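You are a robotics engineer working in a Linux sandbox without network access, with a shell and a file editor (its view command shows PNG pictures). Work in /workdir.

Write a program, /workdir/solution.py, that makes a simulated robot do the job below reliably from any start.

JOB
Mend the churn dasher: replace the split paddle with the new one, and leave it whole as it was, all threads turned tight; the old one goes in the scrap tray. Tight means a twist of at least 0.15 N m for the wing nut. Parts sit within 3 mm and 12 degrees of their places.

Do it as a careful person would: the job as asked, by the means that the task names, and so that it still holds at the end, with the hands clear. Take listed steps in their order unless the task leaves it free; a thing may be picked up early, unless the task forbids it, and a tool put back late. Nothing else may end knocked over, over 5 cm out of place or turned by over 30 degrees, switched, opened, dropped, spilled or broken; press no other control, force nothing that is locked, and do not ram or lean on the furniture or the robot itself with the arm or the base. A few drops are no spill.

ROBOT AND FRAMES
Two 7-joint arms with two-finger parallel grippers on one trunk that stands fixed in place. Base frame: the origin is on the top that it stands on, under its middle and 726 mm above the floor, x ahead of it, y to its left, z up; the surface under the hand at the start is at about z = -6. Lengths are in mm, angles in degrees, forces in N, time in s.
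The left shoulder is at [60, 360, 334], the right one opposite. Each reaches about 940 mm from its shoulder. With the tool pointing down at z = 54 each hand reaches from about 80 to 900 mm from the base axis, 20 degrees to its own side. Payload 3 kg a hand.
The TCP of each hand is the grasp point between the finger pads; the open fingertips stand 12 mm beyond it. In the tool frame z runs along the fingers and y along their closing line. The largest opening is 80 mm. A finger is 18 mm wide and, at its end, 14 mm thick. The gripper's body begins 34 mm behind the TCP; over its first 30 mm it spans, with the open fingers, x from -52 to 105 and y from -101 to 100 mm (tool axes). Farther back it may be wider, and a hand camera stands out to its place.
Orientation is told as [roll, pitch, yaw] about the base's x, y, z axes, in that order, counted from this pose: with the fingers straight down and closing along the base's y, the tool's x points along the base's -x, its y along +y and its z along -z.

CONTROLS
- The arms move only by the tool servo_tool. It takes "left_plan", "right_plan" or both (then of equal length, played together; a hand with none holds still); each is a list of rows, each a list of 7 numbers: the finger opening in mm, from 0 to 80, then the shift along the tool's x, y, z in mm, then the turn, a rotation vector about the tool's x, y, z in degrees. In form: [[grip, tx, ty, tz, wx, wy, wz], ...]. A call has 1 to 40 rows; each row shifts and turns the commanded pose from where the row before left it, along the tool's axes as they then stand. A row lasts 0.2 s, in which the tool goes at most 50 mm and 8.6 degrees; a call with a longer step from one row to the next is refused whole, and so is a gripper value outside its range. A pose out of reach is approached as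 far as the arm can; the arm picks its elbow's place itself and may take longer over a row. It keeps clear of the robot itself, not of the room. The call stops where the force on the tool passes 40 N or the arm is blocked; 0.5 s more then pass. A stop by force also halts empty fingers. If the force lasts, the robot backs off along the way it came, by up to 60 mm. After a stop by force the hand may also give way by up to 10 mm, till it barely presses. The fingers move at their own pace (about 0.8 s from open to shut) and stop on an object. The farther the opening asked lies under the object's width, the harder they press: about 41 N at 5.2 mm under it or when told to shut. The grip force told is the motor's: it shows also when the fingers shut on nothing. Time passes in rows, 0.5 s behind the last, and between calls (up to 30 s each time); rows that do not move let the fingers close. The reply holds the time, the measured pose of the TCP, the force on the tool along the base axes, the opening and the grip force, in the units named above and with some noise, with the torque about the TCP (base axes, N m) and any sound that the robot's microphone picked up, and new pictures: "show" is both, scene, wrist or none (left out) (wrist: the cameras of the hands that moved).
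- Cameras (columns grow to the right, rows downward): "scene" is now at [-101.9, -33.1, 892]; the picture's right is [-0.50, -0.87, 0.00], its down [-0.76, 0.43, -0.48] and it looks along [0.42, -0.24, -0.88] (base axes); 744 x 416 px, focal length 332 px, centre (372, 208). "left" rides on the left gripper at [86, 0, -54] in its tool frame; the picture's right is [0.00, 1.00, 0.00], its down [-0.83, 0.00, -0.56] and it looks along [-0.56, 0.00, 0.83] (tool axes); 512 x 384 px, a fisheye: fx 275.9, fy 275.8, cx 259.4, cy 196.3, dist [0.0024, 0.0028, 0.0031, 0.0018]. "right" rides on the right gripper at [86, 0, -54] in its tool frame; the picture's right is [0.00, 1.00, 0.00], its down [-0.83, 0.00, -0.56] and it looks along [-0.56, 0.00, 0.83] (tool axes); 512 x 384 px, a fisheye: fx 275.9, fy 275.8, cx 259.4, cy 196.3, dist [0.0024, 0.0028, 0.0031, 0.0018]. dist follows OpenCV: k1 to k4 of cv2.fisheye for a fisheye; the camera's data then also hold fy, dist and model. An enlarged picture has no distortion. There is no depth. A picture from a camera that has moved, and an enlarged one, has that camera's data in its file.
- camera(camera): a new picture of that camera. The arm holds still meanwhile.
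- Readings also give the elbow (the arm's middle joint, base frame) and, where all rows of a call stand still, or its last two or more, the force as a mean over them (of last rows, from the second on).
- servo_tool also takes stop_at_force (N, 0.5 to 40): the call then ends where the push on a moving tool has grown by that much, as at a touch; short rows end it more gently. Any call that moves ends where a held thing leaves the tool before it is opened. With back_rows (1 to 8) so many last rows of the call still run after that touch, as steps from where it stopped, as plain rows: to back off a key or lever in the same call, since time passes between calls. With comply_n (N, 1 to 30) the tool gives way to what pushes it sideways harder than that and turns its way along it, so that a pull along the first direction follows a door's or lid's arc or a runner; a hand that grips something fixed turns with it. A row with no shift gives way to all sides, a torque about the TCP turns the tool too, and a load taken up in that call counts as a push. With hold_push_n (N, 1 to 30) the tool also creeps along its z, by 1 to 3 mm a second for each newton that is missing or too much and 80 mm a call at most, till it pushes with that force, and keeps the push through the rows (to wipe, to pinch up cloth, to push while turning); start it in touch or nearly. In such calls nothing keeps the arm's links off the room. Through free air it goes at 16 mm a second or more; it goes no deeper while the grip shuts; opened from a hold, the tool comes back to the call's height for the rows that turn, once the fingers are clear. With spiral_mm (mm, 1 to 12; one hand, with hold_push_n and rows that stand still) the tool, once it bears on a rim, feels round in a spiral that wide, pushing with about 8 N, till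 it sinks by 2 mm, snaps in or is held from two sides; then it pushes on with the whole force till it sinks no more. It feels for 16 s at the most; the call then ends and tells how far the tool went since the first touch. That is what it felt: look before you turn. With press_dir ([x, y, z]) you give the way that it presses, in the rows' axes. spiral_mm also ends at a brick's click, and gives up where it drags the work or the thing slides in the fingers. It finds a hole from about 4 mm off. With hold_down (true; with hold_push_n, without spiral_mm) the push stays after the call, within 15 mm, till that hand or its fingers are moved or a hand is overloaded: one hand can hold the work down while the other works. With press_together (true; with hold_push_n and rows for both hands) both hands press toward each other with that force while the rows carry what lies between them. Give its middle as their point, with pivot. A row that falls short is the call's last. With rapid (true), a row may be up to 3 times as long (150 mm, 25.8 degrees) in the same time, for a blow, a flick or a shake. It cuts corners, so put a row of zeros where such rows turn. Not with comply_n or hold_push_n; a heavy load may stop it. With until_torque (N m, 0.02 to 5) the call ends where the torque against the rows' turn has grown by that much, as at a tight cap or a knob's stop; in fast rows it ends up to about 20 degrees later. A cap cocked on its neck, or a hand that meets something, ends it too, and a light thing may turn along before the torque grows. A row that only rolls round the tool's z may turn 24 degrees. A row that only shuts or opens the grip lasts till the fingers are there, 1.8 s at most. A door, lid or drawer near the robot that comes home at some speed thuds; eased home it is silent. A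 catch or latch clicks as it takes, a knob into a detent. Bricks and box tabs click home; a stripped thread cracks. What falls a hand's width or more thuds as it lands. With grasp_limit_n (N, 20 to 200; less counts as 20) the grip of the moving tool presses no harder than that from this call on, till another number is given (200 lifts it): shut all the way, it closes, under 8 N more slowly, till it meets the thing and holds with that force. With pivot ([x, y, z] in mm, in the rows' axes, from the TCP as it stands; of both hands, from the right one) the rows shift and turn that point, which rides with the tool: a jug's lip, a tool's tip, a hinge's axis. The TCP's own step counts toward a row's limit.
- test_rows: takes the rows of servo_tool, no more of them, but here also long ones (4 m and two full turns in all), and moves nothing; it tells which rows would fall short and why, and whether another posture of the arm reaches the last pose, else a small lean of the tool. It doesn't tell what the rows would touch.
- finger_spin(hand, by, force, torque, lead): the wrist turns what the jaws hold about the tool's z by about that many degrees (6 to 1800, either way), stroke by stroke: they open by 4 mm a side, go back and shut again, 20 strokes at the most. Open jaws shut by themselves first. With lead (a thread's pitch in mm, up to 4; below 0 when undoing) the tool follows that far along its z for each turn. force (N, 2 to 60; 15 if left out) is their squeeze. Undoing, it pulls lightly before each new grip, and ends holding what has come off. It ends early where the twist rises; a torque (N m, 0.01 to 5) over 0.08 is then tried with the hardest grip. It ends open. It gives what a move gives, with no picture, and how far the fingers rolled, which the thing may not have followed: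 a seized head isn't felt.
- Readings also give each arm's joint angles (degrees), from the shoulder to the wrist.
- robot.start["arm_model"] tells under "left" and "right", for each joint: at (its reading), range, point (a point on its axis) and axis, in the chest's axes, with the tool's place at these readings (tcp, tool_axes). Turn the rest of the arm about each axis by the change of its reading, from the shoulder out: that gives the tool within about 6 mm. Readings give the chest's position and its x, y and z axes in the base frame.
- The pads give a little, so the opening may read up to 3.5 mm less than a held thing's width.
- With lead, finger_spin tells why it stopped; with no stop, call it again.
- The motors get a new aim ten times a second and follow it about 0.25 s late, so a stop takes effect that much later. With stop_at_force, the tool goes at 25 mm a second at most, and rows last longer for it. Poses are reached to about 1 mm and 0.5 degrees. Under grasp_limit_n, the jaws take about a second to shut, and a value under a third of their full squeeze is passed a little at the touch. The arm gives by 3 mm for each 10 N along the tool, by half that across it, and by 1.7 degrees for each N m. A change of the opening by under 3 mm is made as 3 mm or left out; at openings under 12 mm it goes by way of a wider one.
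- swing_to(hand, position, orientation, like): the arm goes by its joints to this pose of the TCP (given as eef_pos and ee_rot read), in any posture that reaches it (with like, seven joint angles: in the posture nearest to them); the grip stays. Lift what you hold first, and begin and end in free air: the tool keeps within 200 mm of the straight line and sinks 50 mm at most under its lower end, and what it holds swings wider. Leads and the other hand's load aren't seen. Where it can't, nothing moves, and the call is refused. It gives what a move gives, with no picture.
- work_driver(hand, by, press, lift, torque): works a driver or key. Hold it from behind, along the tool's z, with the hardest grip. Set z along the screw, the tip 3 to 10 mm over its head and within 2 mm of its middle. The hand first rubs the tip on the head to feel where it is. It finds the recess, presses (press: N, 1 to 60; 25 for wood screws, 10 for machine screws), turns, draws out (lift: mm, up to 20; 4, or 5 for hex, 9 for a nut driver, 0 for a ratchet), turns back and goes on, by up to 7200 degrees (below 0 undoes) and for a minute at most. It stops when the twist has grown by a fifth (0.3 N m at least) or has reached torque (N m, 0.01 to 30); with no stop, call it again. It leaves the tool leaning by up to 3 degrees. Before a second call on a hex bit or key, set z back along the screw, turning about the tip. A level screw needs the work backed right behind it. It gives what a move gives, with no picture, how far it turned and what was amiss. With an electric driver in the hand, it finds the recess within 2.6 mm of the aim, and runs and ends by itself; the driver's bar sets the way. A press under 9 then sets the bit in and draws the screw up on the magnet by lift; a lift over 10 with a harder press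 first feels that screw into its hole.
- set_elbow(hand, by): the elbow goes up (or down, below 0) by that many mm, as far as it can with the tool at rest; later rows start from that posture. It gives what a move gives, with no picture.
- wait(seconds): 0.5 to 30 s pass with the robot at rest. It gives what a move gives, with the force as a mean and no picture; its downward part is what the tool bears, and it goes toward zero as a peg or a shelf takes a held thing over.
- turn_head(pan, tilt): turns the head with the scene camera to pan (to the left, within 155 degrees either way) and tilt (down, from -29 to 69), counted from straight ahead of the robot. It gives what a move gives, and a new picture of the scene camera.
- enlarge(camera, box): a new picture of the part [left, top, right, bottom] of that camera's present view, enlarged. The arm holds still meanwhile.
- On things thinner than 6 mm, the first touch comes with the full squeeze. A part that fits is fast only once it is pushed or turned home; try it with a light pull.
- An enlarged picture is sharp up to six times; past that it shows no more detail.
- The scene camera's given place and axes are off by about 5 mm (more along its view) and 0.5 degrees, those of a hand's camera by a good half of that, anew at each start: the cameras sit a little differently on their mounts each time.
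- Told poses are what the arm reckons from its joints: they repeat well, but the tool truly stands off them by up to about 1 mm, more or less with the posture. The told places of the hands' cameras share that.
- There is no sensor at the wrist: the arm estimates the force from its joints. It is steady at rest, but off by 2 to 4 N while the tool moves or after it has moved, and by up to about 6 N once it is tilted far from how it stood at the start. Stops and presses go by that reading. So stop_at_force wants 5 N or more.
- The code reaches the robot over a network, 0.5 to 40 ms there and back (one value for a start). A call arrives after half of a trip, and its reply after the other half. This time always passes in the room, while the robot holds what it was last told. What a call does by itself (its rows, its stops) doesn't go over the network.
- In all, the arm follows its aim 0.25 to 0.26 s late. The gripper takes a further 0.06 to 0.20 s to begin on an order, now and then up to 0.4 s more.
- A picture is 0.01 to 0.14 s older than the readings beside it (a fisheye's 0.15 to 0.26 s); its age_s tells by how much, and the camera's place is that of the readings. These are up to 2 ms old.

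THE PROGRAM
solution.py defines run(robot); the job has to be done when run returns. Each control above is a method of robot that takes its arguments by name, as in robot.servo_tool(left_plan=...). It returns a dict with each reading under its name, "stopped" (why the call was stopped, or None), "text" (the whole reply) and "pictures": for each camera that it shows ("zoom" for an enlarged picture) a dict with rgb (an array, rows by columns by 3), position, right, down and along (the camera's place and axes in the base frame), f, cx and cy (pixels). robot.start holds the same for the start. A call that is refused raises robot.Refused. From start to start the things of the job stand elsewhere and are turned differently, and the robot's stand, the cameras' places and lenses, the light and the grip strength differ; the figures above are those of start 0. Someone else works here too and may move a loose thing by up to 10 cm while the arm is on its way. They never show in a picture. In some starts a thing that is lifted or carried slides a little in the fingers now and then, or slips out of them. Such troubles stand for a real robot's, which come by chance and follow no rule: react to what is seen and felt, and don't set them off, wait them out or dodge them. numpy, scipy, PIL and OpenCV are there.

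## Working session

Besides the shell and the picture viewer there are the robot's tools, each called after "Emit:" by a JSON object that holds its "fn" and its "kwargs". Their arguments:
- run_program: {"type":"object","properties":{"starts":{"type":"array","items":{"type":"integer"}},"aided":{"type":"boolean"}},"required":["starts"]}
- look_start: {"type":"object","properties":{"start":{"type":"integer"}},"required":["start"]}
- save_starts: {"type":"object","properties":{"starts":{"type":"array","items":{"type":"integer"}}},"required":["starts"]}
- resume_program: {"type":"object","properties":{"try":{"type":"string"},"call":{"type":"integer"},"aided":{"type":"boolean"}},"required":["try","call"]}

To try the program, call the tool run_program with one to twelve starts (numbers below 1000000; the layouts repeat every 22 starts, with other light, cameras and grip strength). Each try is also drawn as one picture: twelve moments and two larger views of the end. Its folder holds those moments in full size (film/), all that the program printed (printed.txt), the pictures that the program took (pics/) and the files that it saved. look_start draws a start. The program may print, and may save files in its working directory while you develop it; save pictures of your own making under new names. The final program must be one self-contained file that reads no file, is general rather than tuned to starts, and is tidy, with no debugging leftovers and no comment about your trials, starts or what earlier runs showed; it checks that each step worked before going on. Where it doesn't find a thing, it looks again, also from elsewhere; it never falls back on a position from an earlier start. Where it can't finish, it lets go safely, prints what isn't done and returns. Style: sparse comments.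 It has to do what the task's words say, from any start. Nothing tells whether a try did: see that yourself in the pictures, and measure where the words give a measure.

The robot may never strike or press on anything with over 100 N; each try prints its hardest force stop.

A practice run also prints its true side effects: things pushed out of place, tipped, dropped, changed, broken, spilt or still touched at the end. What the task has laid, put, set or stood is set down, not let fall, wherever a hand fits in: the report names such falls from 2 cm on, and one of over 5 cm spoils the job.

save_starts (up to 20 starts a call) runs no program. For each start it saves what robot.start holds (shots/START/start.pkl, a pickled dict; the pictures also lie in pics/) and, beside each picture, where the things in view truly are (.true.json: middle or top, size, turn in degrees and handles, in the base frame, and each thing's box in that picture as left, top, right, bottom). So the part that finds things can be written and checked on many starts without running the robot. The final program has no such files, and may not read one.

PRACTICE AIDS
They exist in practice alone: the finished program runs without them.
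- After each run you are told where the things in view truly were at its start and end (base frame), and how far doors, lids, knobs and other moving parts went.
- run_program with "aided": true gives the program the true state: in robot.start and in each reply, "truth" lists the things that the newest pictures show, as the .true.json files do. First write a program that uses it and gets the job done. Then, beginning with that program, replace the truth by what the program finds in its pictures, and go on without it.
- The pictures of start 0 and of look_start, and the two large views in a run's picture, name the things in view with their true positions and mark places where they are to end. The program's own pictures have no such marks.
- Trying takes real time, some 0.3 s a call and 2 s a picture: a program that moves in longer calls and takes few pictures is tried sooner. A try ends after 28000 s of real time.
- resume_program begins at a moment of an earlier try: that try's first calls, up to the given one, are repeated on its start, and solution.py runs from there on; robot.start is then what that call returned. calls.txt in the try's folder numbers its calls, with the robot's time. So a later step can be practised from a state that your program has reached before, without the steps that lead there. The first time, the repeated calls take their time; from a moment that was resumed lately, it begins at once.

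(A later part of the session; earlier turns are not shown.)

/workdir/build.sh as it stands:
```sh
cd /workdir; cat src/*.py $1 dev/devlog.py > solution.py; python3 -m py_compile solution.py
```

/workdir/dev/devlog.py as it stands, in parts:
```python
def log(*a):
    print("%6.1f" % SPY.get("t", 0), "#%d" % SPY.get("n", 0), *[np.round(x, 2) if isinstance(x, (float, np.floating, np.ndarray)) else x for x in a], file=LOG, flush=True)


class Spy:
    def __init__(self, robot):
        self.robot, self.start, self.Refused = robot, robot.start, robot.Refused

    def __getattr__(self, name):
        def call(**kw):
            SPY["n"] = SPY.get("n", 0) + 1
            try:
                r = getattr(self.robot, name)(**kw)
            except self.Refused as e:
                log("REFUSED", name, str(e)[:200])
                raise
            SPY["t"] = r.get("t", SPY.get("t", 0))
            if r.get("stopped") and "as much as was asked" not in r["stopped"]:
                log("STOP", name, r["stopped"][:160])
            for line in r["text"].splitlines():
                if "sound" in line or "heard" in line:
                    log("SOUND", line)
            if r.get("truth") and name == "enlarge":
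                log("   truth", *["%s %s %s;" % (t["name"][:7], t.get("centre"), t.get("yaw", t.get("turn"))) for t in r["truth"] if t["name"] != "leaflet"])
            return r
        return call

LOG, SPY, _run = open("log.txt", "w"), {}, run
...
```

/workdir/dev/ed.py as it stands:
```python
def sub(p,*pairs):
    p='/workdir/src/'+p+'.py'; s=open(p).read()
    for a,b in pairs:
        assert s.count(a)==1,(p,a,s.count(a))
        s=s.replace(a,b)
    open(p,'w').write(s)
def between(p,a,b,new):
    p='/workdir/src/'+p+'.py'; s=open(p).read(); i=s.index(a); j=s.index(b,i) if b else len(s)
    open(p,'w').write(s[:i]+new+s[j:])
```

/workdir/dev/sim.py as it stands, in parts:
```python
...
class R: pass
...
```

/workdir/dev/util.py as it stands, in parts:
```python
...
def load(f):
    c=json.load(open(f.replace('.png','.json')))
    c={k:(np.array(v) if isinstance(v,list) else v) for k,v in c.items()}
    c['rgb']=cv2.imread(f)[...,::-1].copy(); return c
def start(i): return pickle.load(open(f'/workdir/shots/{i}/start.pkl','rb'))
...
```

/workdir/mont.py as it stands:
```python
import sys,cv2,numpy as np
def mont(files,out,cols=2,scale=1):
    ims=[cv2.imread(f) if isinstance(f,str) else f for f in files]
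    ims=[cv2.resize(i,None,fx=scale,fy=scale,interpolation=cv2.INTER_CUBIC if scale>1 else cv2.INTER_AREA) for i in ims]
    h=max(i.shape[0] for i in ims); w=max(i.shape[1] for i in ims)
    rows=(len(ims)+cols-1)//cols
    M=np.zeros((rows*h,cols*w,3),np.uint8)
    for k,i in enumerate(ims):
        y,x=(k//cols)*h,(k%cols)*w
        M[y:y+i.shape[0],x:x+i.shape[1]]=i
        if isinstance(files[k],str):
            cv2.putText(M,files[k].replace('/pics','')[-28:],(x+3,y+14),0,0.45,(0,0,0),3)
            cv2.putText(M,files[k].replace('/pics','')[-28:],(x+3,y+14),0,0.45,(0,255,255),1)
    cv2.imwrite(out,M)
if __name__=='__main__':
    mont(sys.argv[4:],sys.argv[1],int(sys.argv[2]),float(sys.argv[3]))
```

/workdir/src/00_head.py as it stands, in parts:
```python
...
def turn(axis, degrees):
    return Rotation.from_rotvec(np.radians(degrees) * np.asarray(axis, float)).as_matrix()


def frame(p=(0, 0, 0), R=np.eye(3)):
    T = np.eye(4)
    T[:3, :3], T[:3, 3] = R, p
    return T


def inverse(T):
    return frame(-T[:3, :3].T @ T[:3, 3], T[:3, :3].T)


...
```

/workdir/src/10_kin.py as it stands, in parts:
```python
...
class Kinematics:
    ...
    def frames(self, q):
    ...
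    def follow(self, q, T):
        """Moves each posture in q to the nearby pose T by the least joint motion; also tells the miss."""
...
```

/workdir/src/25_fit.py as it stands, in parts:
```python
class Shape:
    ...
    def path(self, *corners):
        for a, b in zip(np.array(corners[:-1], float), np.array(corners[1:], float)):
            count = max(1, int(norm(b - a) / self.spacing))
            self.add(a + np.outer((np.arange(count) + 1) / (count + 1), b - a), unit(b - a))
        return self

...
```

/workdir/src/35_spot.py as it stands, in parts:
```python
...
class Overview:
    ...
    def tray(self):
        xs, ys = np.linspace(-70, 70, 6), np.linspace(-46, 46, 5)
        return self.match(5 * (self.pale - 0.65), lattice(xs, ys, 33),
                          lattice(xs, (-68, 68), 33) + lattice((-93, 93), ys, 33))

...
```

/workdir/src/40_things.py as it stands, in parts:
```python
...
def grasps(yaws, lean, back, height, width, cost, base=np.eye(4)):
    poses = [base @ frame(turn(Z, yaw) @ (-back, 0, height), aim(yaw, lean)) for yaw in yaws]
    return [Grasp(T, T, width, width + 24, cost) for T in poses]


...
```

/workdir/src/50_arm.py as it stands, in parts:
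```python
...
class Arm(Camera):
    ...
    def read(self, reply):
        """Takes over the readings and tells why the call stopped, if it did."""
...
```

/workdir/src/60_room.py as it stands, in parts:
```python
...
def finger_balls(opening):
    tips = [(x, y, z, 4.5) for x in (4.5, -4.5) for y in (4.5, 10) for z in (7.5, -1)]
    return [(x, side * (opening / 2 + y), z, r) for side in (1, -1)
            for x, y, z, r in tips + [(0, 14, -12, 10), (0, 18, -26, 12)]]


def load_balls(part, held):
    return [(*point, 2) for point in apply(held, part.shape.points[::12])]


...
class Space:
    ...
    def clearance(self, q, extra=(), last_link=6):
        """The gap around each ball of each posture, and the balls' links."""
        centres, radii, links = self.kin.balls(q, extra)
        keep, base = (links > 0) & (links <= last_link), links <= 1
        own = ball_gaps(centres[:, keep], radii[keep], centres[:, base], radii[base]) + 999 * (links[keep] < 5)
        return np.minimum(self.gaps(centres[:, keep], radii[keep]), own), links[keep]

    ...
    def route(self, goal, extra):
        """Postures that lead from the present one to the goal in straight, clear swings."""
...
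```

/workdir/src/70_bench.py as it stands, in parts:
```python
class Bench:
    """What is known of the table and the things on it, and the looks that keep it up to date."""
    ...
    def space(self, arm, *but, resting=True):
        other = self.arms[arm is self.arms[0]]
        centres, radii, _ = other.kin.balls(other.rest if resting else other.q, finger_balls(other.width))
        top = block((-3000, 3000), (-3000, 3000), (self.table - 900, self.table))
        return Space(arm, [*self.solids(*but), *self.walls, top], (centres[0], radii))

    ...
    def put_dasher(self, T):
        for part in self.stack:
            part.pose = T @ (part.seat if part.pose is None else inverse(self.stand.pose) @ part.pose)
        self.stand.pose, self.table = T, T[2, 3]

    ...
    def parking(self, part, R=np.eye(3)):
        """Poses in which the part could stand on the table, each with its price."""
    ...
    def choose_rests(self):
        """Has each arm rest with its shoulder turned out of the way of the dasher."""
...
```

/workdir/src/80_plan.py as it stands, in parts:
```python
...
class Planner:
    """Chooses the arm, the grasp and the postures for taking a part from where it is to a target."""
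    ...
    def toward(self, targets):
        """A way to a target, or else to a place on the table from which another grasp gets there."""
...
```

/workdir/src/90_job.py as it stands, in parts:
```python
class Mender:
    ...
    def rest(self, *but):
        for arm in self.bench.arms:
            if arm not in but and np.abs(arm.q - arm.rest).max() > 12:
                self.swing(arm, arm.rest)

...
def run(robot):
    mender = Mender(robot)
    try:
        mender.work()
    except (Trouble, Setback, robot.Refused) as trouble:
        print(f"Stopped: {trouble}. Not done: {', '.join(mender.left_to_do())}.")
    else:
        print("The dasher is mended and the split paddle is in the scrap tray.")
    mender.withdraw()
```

View /workdir/v/a.png

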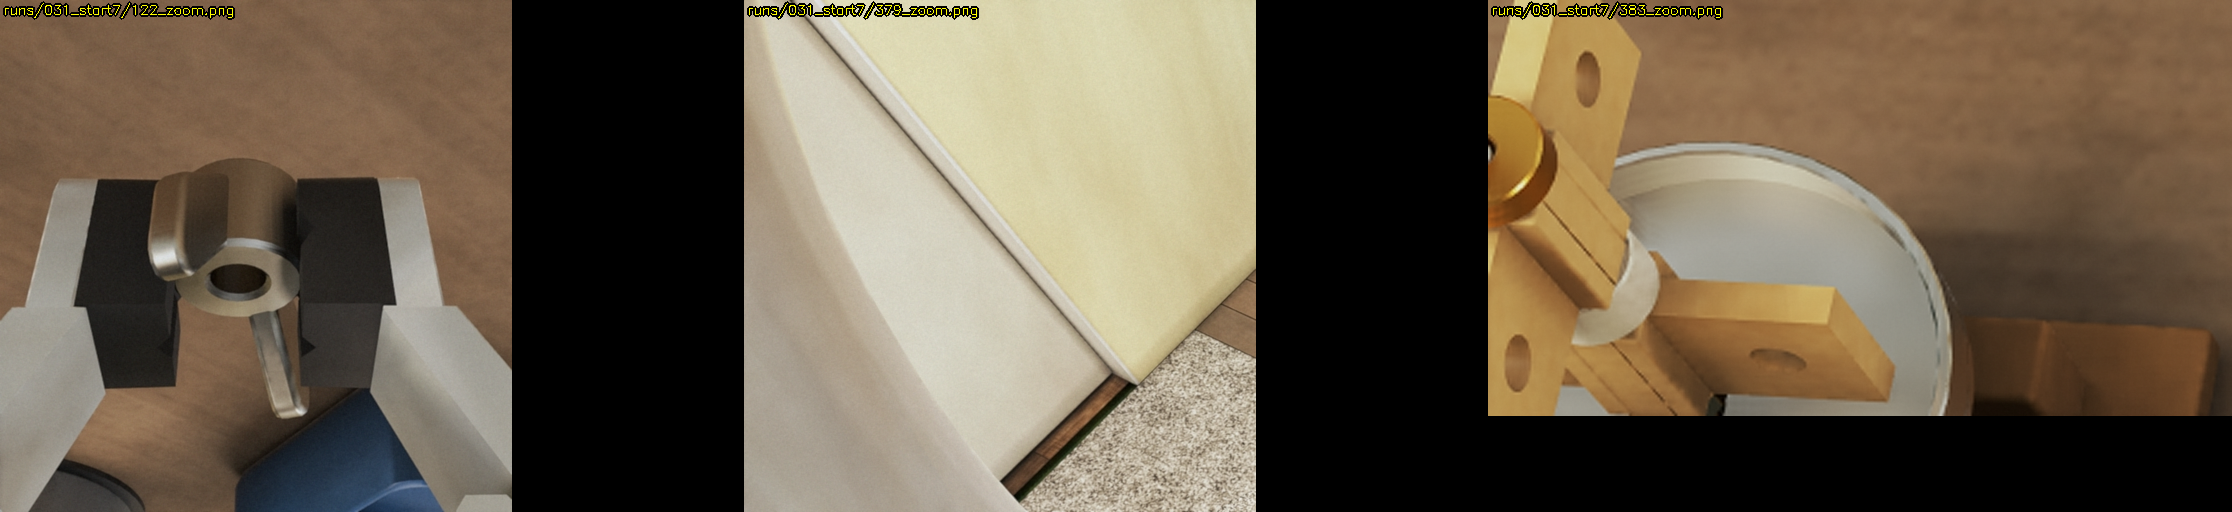

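```bash
cd /workdir; cat dev/util.py; python3 - <<'E'
import sys; sys.path.insert(0,'dev')
s=open('dev/devlog.py').read()
s=s.replace('''file=LOG, flush=True)
''','''file=LOG, flush=True)
    if a[0] in ("SETBACK", "TROUBLE", "DUMP") and SPY.get("dumped") != SPY.get("n"):
        dump()


def dump():
    import pickle, sys
    SPY["dumped"] = SPY.get("n")
    f = sys._getframe(1)
    while f and not isinstance(f.f_locals.get("self", f.f_locals.get("mender")), Mender):
        f = f.f_back
    if f is None:
        return
    class P(pickle.Pickler):
        def persistent_id(self, o):
            if isinstance(o, Spy):
                return "None"
            if callable(o) and getattr(o, "__module__", 0) == dump.__module__ and hasattr(o, "__qualname__"):
                return o.__qualname__
    try:
        with open("state%d.pkl" % SPY.get("n", 0), "wb") as out:
            P(out).dump(f.f_locals.get("self", f.f_locals.get("mender")))
    except Exception as e:
        log("no dump", e)
''',1)
s=s.replace('''            if r.get("truth") and name == "enlarge":
                log("   truth", *["%s %s %s;" % (t["name"][:7], t.get("centre"), t.get("yaw", t.get("turn"))) for t in r["truth"] if t["name"] != "leaflet"])
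''','''            if name == "enlarge":
                log("   truth", *["%s %s %s;" % (t["name"][:7], t.get("centre"), t.get("yaw", t.get("turn"))) for t in r.get("truth") or [] if t["name"] != "leaflet"])
''')
open('dev/devlog.py','w').write(s)
open('dev/util.py','a').write('''
def state(run,n,g):
    class U(pickle.Unpickler):
        def persistent_load(self,name): return eval(name,g)
    return U(open('/workdir/runs/%s/state%s.pkl'%(run,n),'rb')).load()
''')
from ed import *
sub('90_job',('''        print(f"Stopped: {trouble}.''','''        log("TROUBLE", trouble)
        print(f"Stopped: {trouble}.'''))
E
cat > dev/t20.py <<'E'
from sim import *
r=R(); r.start=start(0); b=Bench(r)
b.put_dasher(frame((97.5,-96.2,-5),turn(Z,-45)))
b.tray.pose=frame((442,-383,-5),turn(Z,-28)); b.new.pose=frame((203,-280,-5),turn(Z,-110))
b.nut.pose=frame((320,-203,-5)); b.whole[3].pose=frame((-31,-176,-5))
b.stack=b.stack[:3]
b.choose_rests()
for a in b.arms: a.q=a.rest.copy()
arm=b.arms[0]; part=b.whole[2]
arm.q=np.array([100.83,-2.01,-15.16,137.71,-0.75,44.23,-49.])
T=arm.kin.frames(arm.q)[-1][0]; print(T.round(2))
T[:2,3]=97.5,-96.2
arm.q=arm.kin.follow(arm.q,T)[0][0]; arm.T=T
arm.load,arm.held,arm.width=part,inverse(part.grasps[0].T),19; part.pose=None; b.stack.pop()
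b.spots=np.array([(158,121,-50),(104,121,-50.)])
p=Planner(b,part).toward(b.parking(part)); print(arm.q.round(),p.place.round())
sp=b.space(arm,resting=False); extra=finger_balls(19)+load_balls(part,arm.held)
g,l=sp.clearance(np.array([arm.q,p.place]),extra)
print([g[:,l==k].min(1).round() for k in range(1,7)])
t=time.time()
try: print(np.round(sp.route(p.place,extra)))
except Setback as e: print(e)
print(time.time()-t)
g,l=sp.clearance(np.linspace(arm.q,p.place,12),extra)
print(np.array([g[:,l==k].min(1).round() for k in range(1,7)]))
E
cd dev; python3 t20.py
```

```text
import json,pickle,glob,os,sys,time
import numpy as np,cv2
sys.path.insert(0,'/workdir')
from mont import mont
def load(f):
    c=json.load(open(f.replace('.png','.json')))
    c={k:(np.array(v) if isinstance(v,list) else v) for k,v in c.items()}
    c['rgb']=cv2.imread(f)[...,::-1].copy(); return c
def start(i): return pickle.load(open(f'/workdir/shots/{i}/start.pkl','rb'))
def truth(i):
    t=json.load(open(f'/workdir/shots/{i}/pics/000_scene.true.json'))['things']
    d={o['name']:o for o in t}; d['new']=t[0]; return d
def src(g):
    for f in sorted(glob.glob('/workdir/src/*.py')): exec(compile(open(f).read(),f,'exec'),g)
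np.set_printoptions(suppress=True,linewidth=200)
def overlay(g,view,items,im=None):
    im=np.uint8(view.rgb[...,::-1]).copy() if im is None else im
    for it in items:
        shape,T=it[:2]
        p,_=shape.seen(view,T,it[2] if len(it)>2 else ())
        for u in view.pixels(g['apply'](T,p)): cv2.circle(im,tuple(int(round(x*8)) for x in u),7,(0,0,255),-1,cv2.LINE_AA,3)
    return im
def resid(g,view,shape,T,blockers=(),width=3):
    p,t=shape.seen(view,T,blockers); px=view.pixels(g['apply'](T,p)); n=g['unit'](view.pixels(g['apply'](T,p+.1*t))-px)[:,::-1]*(1,-1)
    _,c,e=g['edge_profiles'](view,px,n,3*width,.5); tr=c*np.exp(-.5*(e/width)**2)
    return p,px,n,tr.max(1),e[np.arange(len(p)),tr.argmax(1)]
def log(*a): print(*[np.round(x,2) if isinstance(x,(float,np.floating,np.ndarray)) else x for x in a])
[[   0.71    0.7    -0.     96.97]
 [   0.7    -0.71   -0.   -125.44]
 [  -0.      0.     -1.    228.11]
 [   0.      0.      0.      1.  ]]
[101.  -7. -15. 143.  -3.  43. -48.] [ 108.   13.  -48.  152. -154.  -22.   81.]
[array([125., 125.]), array([275., 227.]), array([184., 154.]), array([123., 124.]), array([ 77., 107.]), array([21., 45.])]
[[ 101.    7.  -43.  139. -132.  -18.   58.]
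 [ 108.   13.  -48.  152. -154.  -22.   81.]]
0.08745503425598145
[[125. 125. 125. 125. 125. 125. 125. 125. 125. 125. 125. 125.]
 [275. 271. 266. 262. 258. 255. 252. 248. 245. 239. 233. 227.]
 [184. 182. 180. 179. 179. 178. 179. 179. 178. 170. 162. 154.]
 [123. 134. 144. 151. 156. 159. 160. 160. 153. 139. 129. 124.]
 [ 77.  87.  94.  85.  72.  63.  60.  66.  77.  95. 121. 107.]
 [ 21.  27.  40.  30.  18.  13.  19.   5.  10.  20.  35.  45.]]
```

```bash
cd /workdir/dev; sed -i 's/^arm.q=arm.kin.follow(arm.q,T)\[0\]\[0\]; arm.T=T/arm.q=np.array([79.9,-6.5,5.4,143,1.1,43.7,-50.4]); arm.T=arm.kin.frames(arm.q)[-1][0]; print(arm.T.round(2))/' t20.py; python3 t20.py; cat ../runs/031_start6/printed.txt | uniq -c; grep -B3 -A8 "no clear" ../runs/031_start2/log.txt | grep -v truth| cut -c1-150
```

```text
[[   0.71    0.7    -0.     96.97]
 [   0.7    -0.71   -0.   -125.44]
 [  -0.      0.     -1.    228.11]
 [   0.      0.      0.      1.  ]]
[[  0.71   0.71  -0.    97.58]
 [  0.71  -0.71   0.   -96.17]
 [  0.    -0.    -1.   228.12]
 [  0.     0.     0.     1.  ]]
[ 80.  -6.   5. 143.   1.  44. -50.] [ 108.   13.  -48.  152. -154.  -22.   81.]
[array([125., 125.]), array([267., 227.]), array([174., 154.]), array([119., 124.]), array([ 74., 107.]), array([21., 45.])]
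[[  98.    7.  -40.  139. -131.  -18.   57.]
 [ 108.   13.  -48.  152. -154.  -22.   81.]]
0.08863019943237305
[[125. 125. 125. 125. 125. 125. 125. 125. 125. 125. 125. 125.]
 [267. 265. 263. 260. 258. 256. 253. 250. 246. 240. 233. 227.]
 [174. 175. 176. 177. 178. 179. 180. 181. 179. 170. 162. 154.]
 [119. 132. 143. 151. 156. 160. 161. 161. 151. 138. 128. 124.]
 [ 74.  85.  95.  89.  76.  65.  61.  67.  76.  94. 120. 107.]
 [ 21.  27.  40.  31.  17.  12.  18.   4.   8.  19.  33.  45.]]
      1 Trying again: the brass collar found no footing.
     25 Trying again: the left arm finds no clear way.
      1 Stopped: the left arm finds no clear way. Not done: put the split paddle in the scrap tray, fit the new paddle, fit the upper paddle, fit the brass collar, fit the wing nut, tighten the wing nut, check the dasher.
 236.1 #154 shaft 0.59 [109.86 -88.57  -1.31] -38.76 2
 236.1 #154 tip 0.74 [ 0.01  0.05 -0.  ]
 247.5 #159 SETBACK the left arm finds no clear way
 247.5 #159 plan spacer 6.54 left [-0. -0. 15.] -0.71 [ 403.9  -331.87   -1.32]
 256.2 #160 swing left [ 75.75  28.01  -9.71 105.37 -19.48  49.79 -34.51] 2.61
 258.7 #161 swing left [ 72.19  41.32 -13.12  93.04 -63.76  11.39 -93.12] 2.42
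 259.7 #162 swing left [ 76.89  52.63 -20.59  87.51 -71.73   5.6  -79.  ] 1.97
 260.7 #164 held spacer 0.77 [ 0.29 -0.5  -1.03] [-0.   -0.49  0.  ]
 266.3 #167 lowered True [ 0.19  0.05 -0.72] [-0.2 -0.9  2.6]
 270.6 #169 plan split paddle 13.32 right [-40.   0.  39.] -1.0 [ 427.93 -500.38    2.5 ]
```

View /workdir/runs/031_start6/film.png

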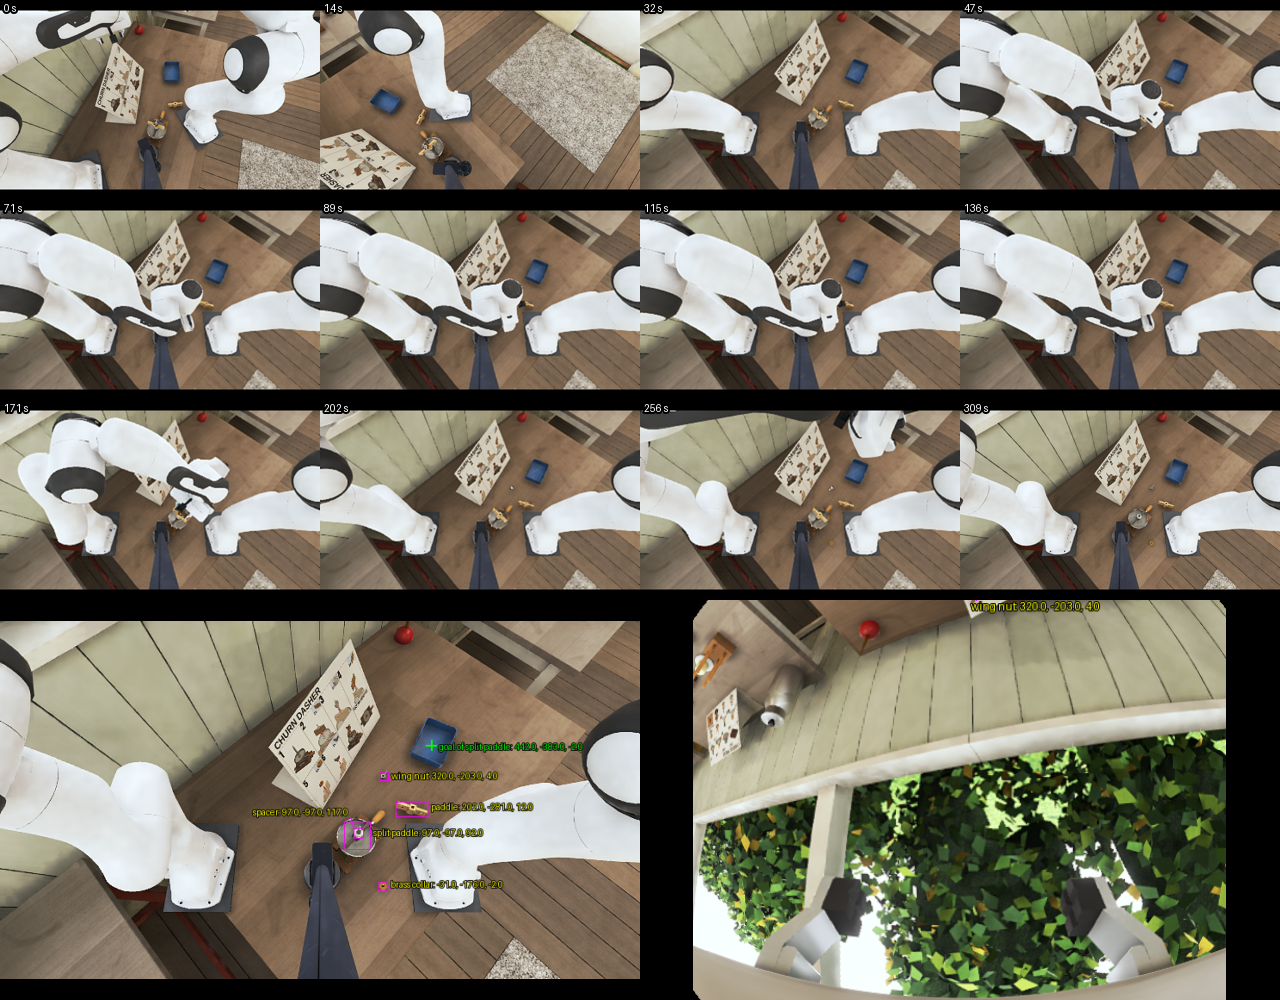

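```bash
cd /workdir; for s in 2 4 5 8 9 10; do echo == $s; grep "truth" runs/031_start$s/log.txt | sed -n 4p | grep -o "split p[^;]*;"; tail -42 runs/031_start$s/log.txt | grep "truth\|twist\|STOP\|final\|at nut" | sed 's/spacer[^;]*;//; s/split p[^;]*;//; s/brass c[^;]*;//;s/dash sc[^;]*;//;s/scrap t[^;]*;//' | cut -c1-190 | tail -8; done
```

```text
== 2
split p [110.0, -88.0, 95.0] -39.0;
 663.6 #435 STOP servo_tool stopped in row 9 (left hand): the torque grew by the amount asked; the commanded pose is now the measured one
 676.4 #447 twist 0.13 0.26
 680.8 #451    truth paddle [110.0, -89.0, 95.0] -41.0;  paddle [110.0, -88.0, 145.0] 43.0;  wing nu [110.0, -88.0, 181.0] 86.0;  
 684.4 #454 at nut 0.89 [-0.49  0.05 -0.17]
 687.3 #456 STOP servo_tool stopped in row 7 (left hand): the torque grew by the amount asked; the commanded pose is now the measured one
 699.6 #468 twist 0.16 0.31
 702.1 #471    truth paddle [110.0, -89.0, 95.0] -42.0;  paddle [110.0, -88.0, 145.0] 42.0;  wing nu [110.0, -88.0, 181.0] 78.0;  
 702.1 #471 final rise True 0.49
== 4
split p [353.0, 399.0, 88.0] -128.0;
 591.5 #416 at nut 1.39 [-0.29  0.72 -0.1 ]
 599.1 #421 at nut 0.89 [ 0.01 -0.08  0.1 ]
 610.0 #425 at nut 0.39 [-0.19 -0.28  0.3 ]
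 620.7 #429 at nut 0.0 [ 0.51 -0.48  0.29]
 627.0 #431 STOP servo_tool stopped in row 24 (left hand): the torque grew by the amount asked; the commanded pose is now the measured one
 639.3 #443 twist 0.36 0.36
 641.8 #446    truth paddle [354.0, 399.0, 88.0] -128.0;  paddle [354.0, 399.0, 138.0] -38.0;  wing nu [353.0, 399.0, 174.0] 173.0;   
 641.8 #446 final rise True 0.65
== 5
split p [242.0, 121.0, 96.0] -94.0;
 732.7 #474 STOP servo_tool stopped in row 4 (right hand): the torque grew by the amount asked; the commanded pose is now the measured one
 745.4 #486 twist 0.3 0.3
 751.3 #490    truth paddle [242.0, 121.0, 96.0] -97.0;  paddle [242.0, 121.0, 146.0] -13.0;  wing nu [242.0, 121.0, 182.0] 86.0;  
 755.0 #493 at nut 1.89 [ 0.25 -0.04 -0.05]
 757.4 #495 STOP servo_tool stopped in row 3 (right hand): the torque grew by the amount asked; the commanded pose is now the measured one
 770.1 #507 twist 0.43 0.44
 772.7 #510    truth paddle [242.0, 121.0, 96.0] -97.0;  paddle [242.0, 121.0, 146.0] -14.0;  wing nu [242.0, 121.0, 182.0] 76.0;  
 772.7 #510 final rise True 2.01
== 8
split p [106.0, -96.0, 92.0] -43.0;
 628.1 #418 at nut 1.3 [-0.28 -0.26 -0.63]
 638.1 #422 at nut 0.8 [ 0.02 -0.26  0.57]
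 648.4 #426 at nut 0.3 [0.02 0.24 0.57]
 660.5 #431 at nut 0.0 [ 0.02 -0.06 -0.14]
 665.9 #433 STOP servo_tool stopped in row 20 (left hand): the torque grew by the amount asked; the commanded pose is now the measured one
 678.3 #445 twist 0.32 0.33
 681.1 #448    truth paddle [106.0, -96.0, 92.0] -44.0;  paddle [106.0, -96.0, 142.0] 46.0;  wing nu [106.0, -96.0, 178.0] -162.0;  
 681.1 #448 final rise True 0.83
== 9
split p [287.0, 274.0, 96.0] -97.0;
 602.9 #400 at nut 0.55 [-0.06 -0.09  0.56]
 615.4 #405 at nut 0.05 [ 0.54 -0.09 -0.34]
 627.4 #409 at nut 0.0 [ 0.04 -0.09 -0.49]
 639.2 #413 at nut 0.0 [-0.36  0.11 -0.39]
 643.3 #415 STOP servo_tool stopped in row 7 (right hand): the torque grew by the amount asked; the commanded pose is now the measured one
 655.7 #427 twist 0.31 0.31
 658.3 #430    truth paddle [288.0, 274.0, 97.0] -99.0;  paddle [287.0, 274.0, 146.0] -15.0;  wing nu [287.0, 274.0, 182.0] 2.0;  
 658.3 #430 final rise True 0.83
== 10
split p [459.0, 405.0, 98.0] -133.0;
 577.7 #401 at nut 1.23 [-0.3   0.5   0.65]
 589.2 #406 at nut 0.73 [-0.    0.1  -0.05]
 600.0 #410 at nut 0.23 [-0.2  -0.3   0.45]
 613.2 #415 at nut 0.0 [ 0.2   0.   -0.12]
 618.6 #417 STOP servo_tool stopped in row 15 (left hand): the torque grew by the amount asked; the commanded pose is now the measured one
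 630.9 #429 twist 0.35 0.37
 633.6 #432    truth paddle [459.0, 405.0, 98.0] -134.0;  paddle [459.0, 404.0, 148.0] -44.0;  wing nu [459.0, 405.0, 184.0] -49.0;   
 633.6 #432 final rise True 0.43
```

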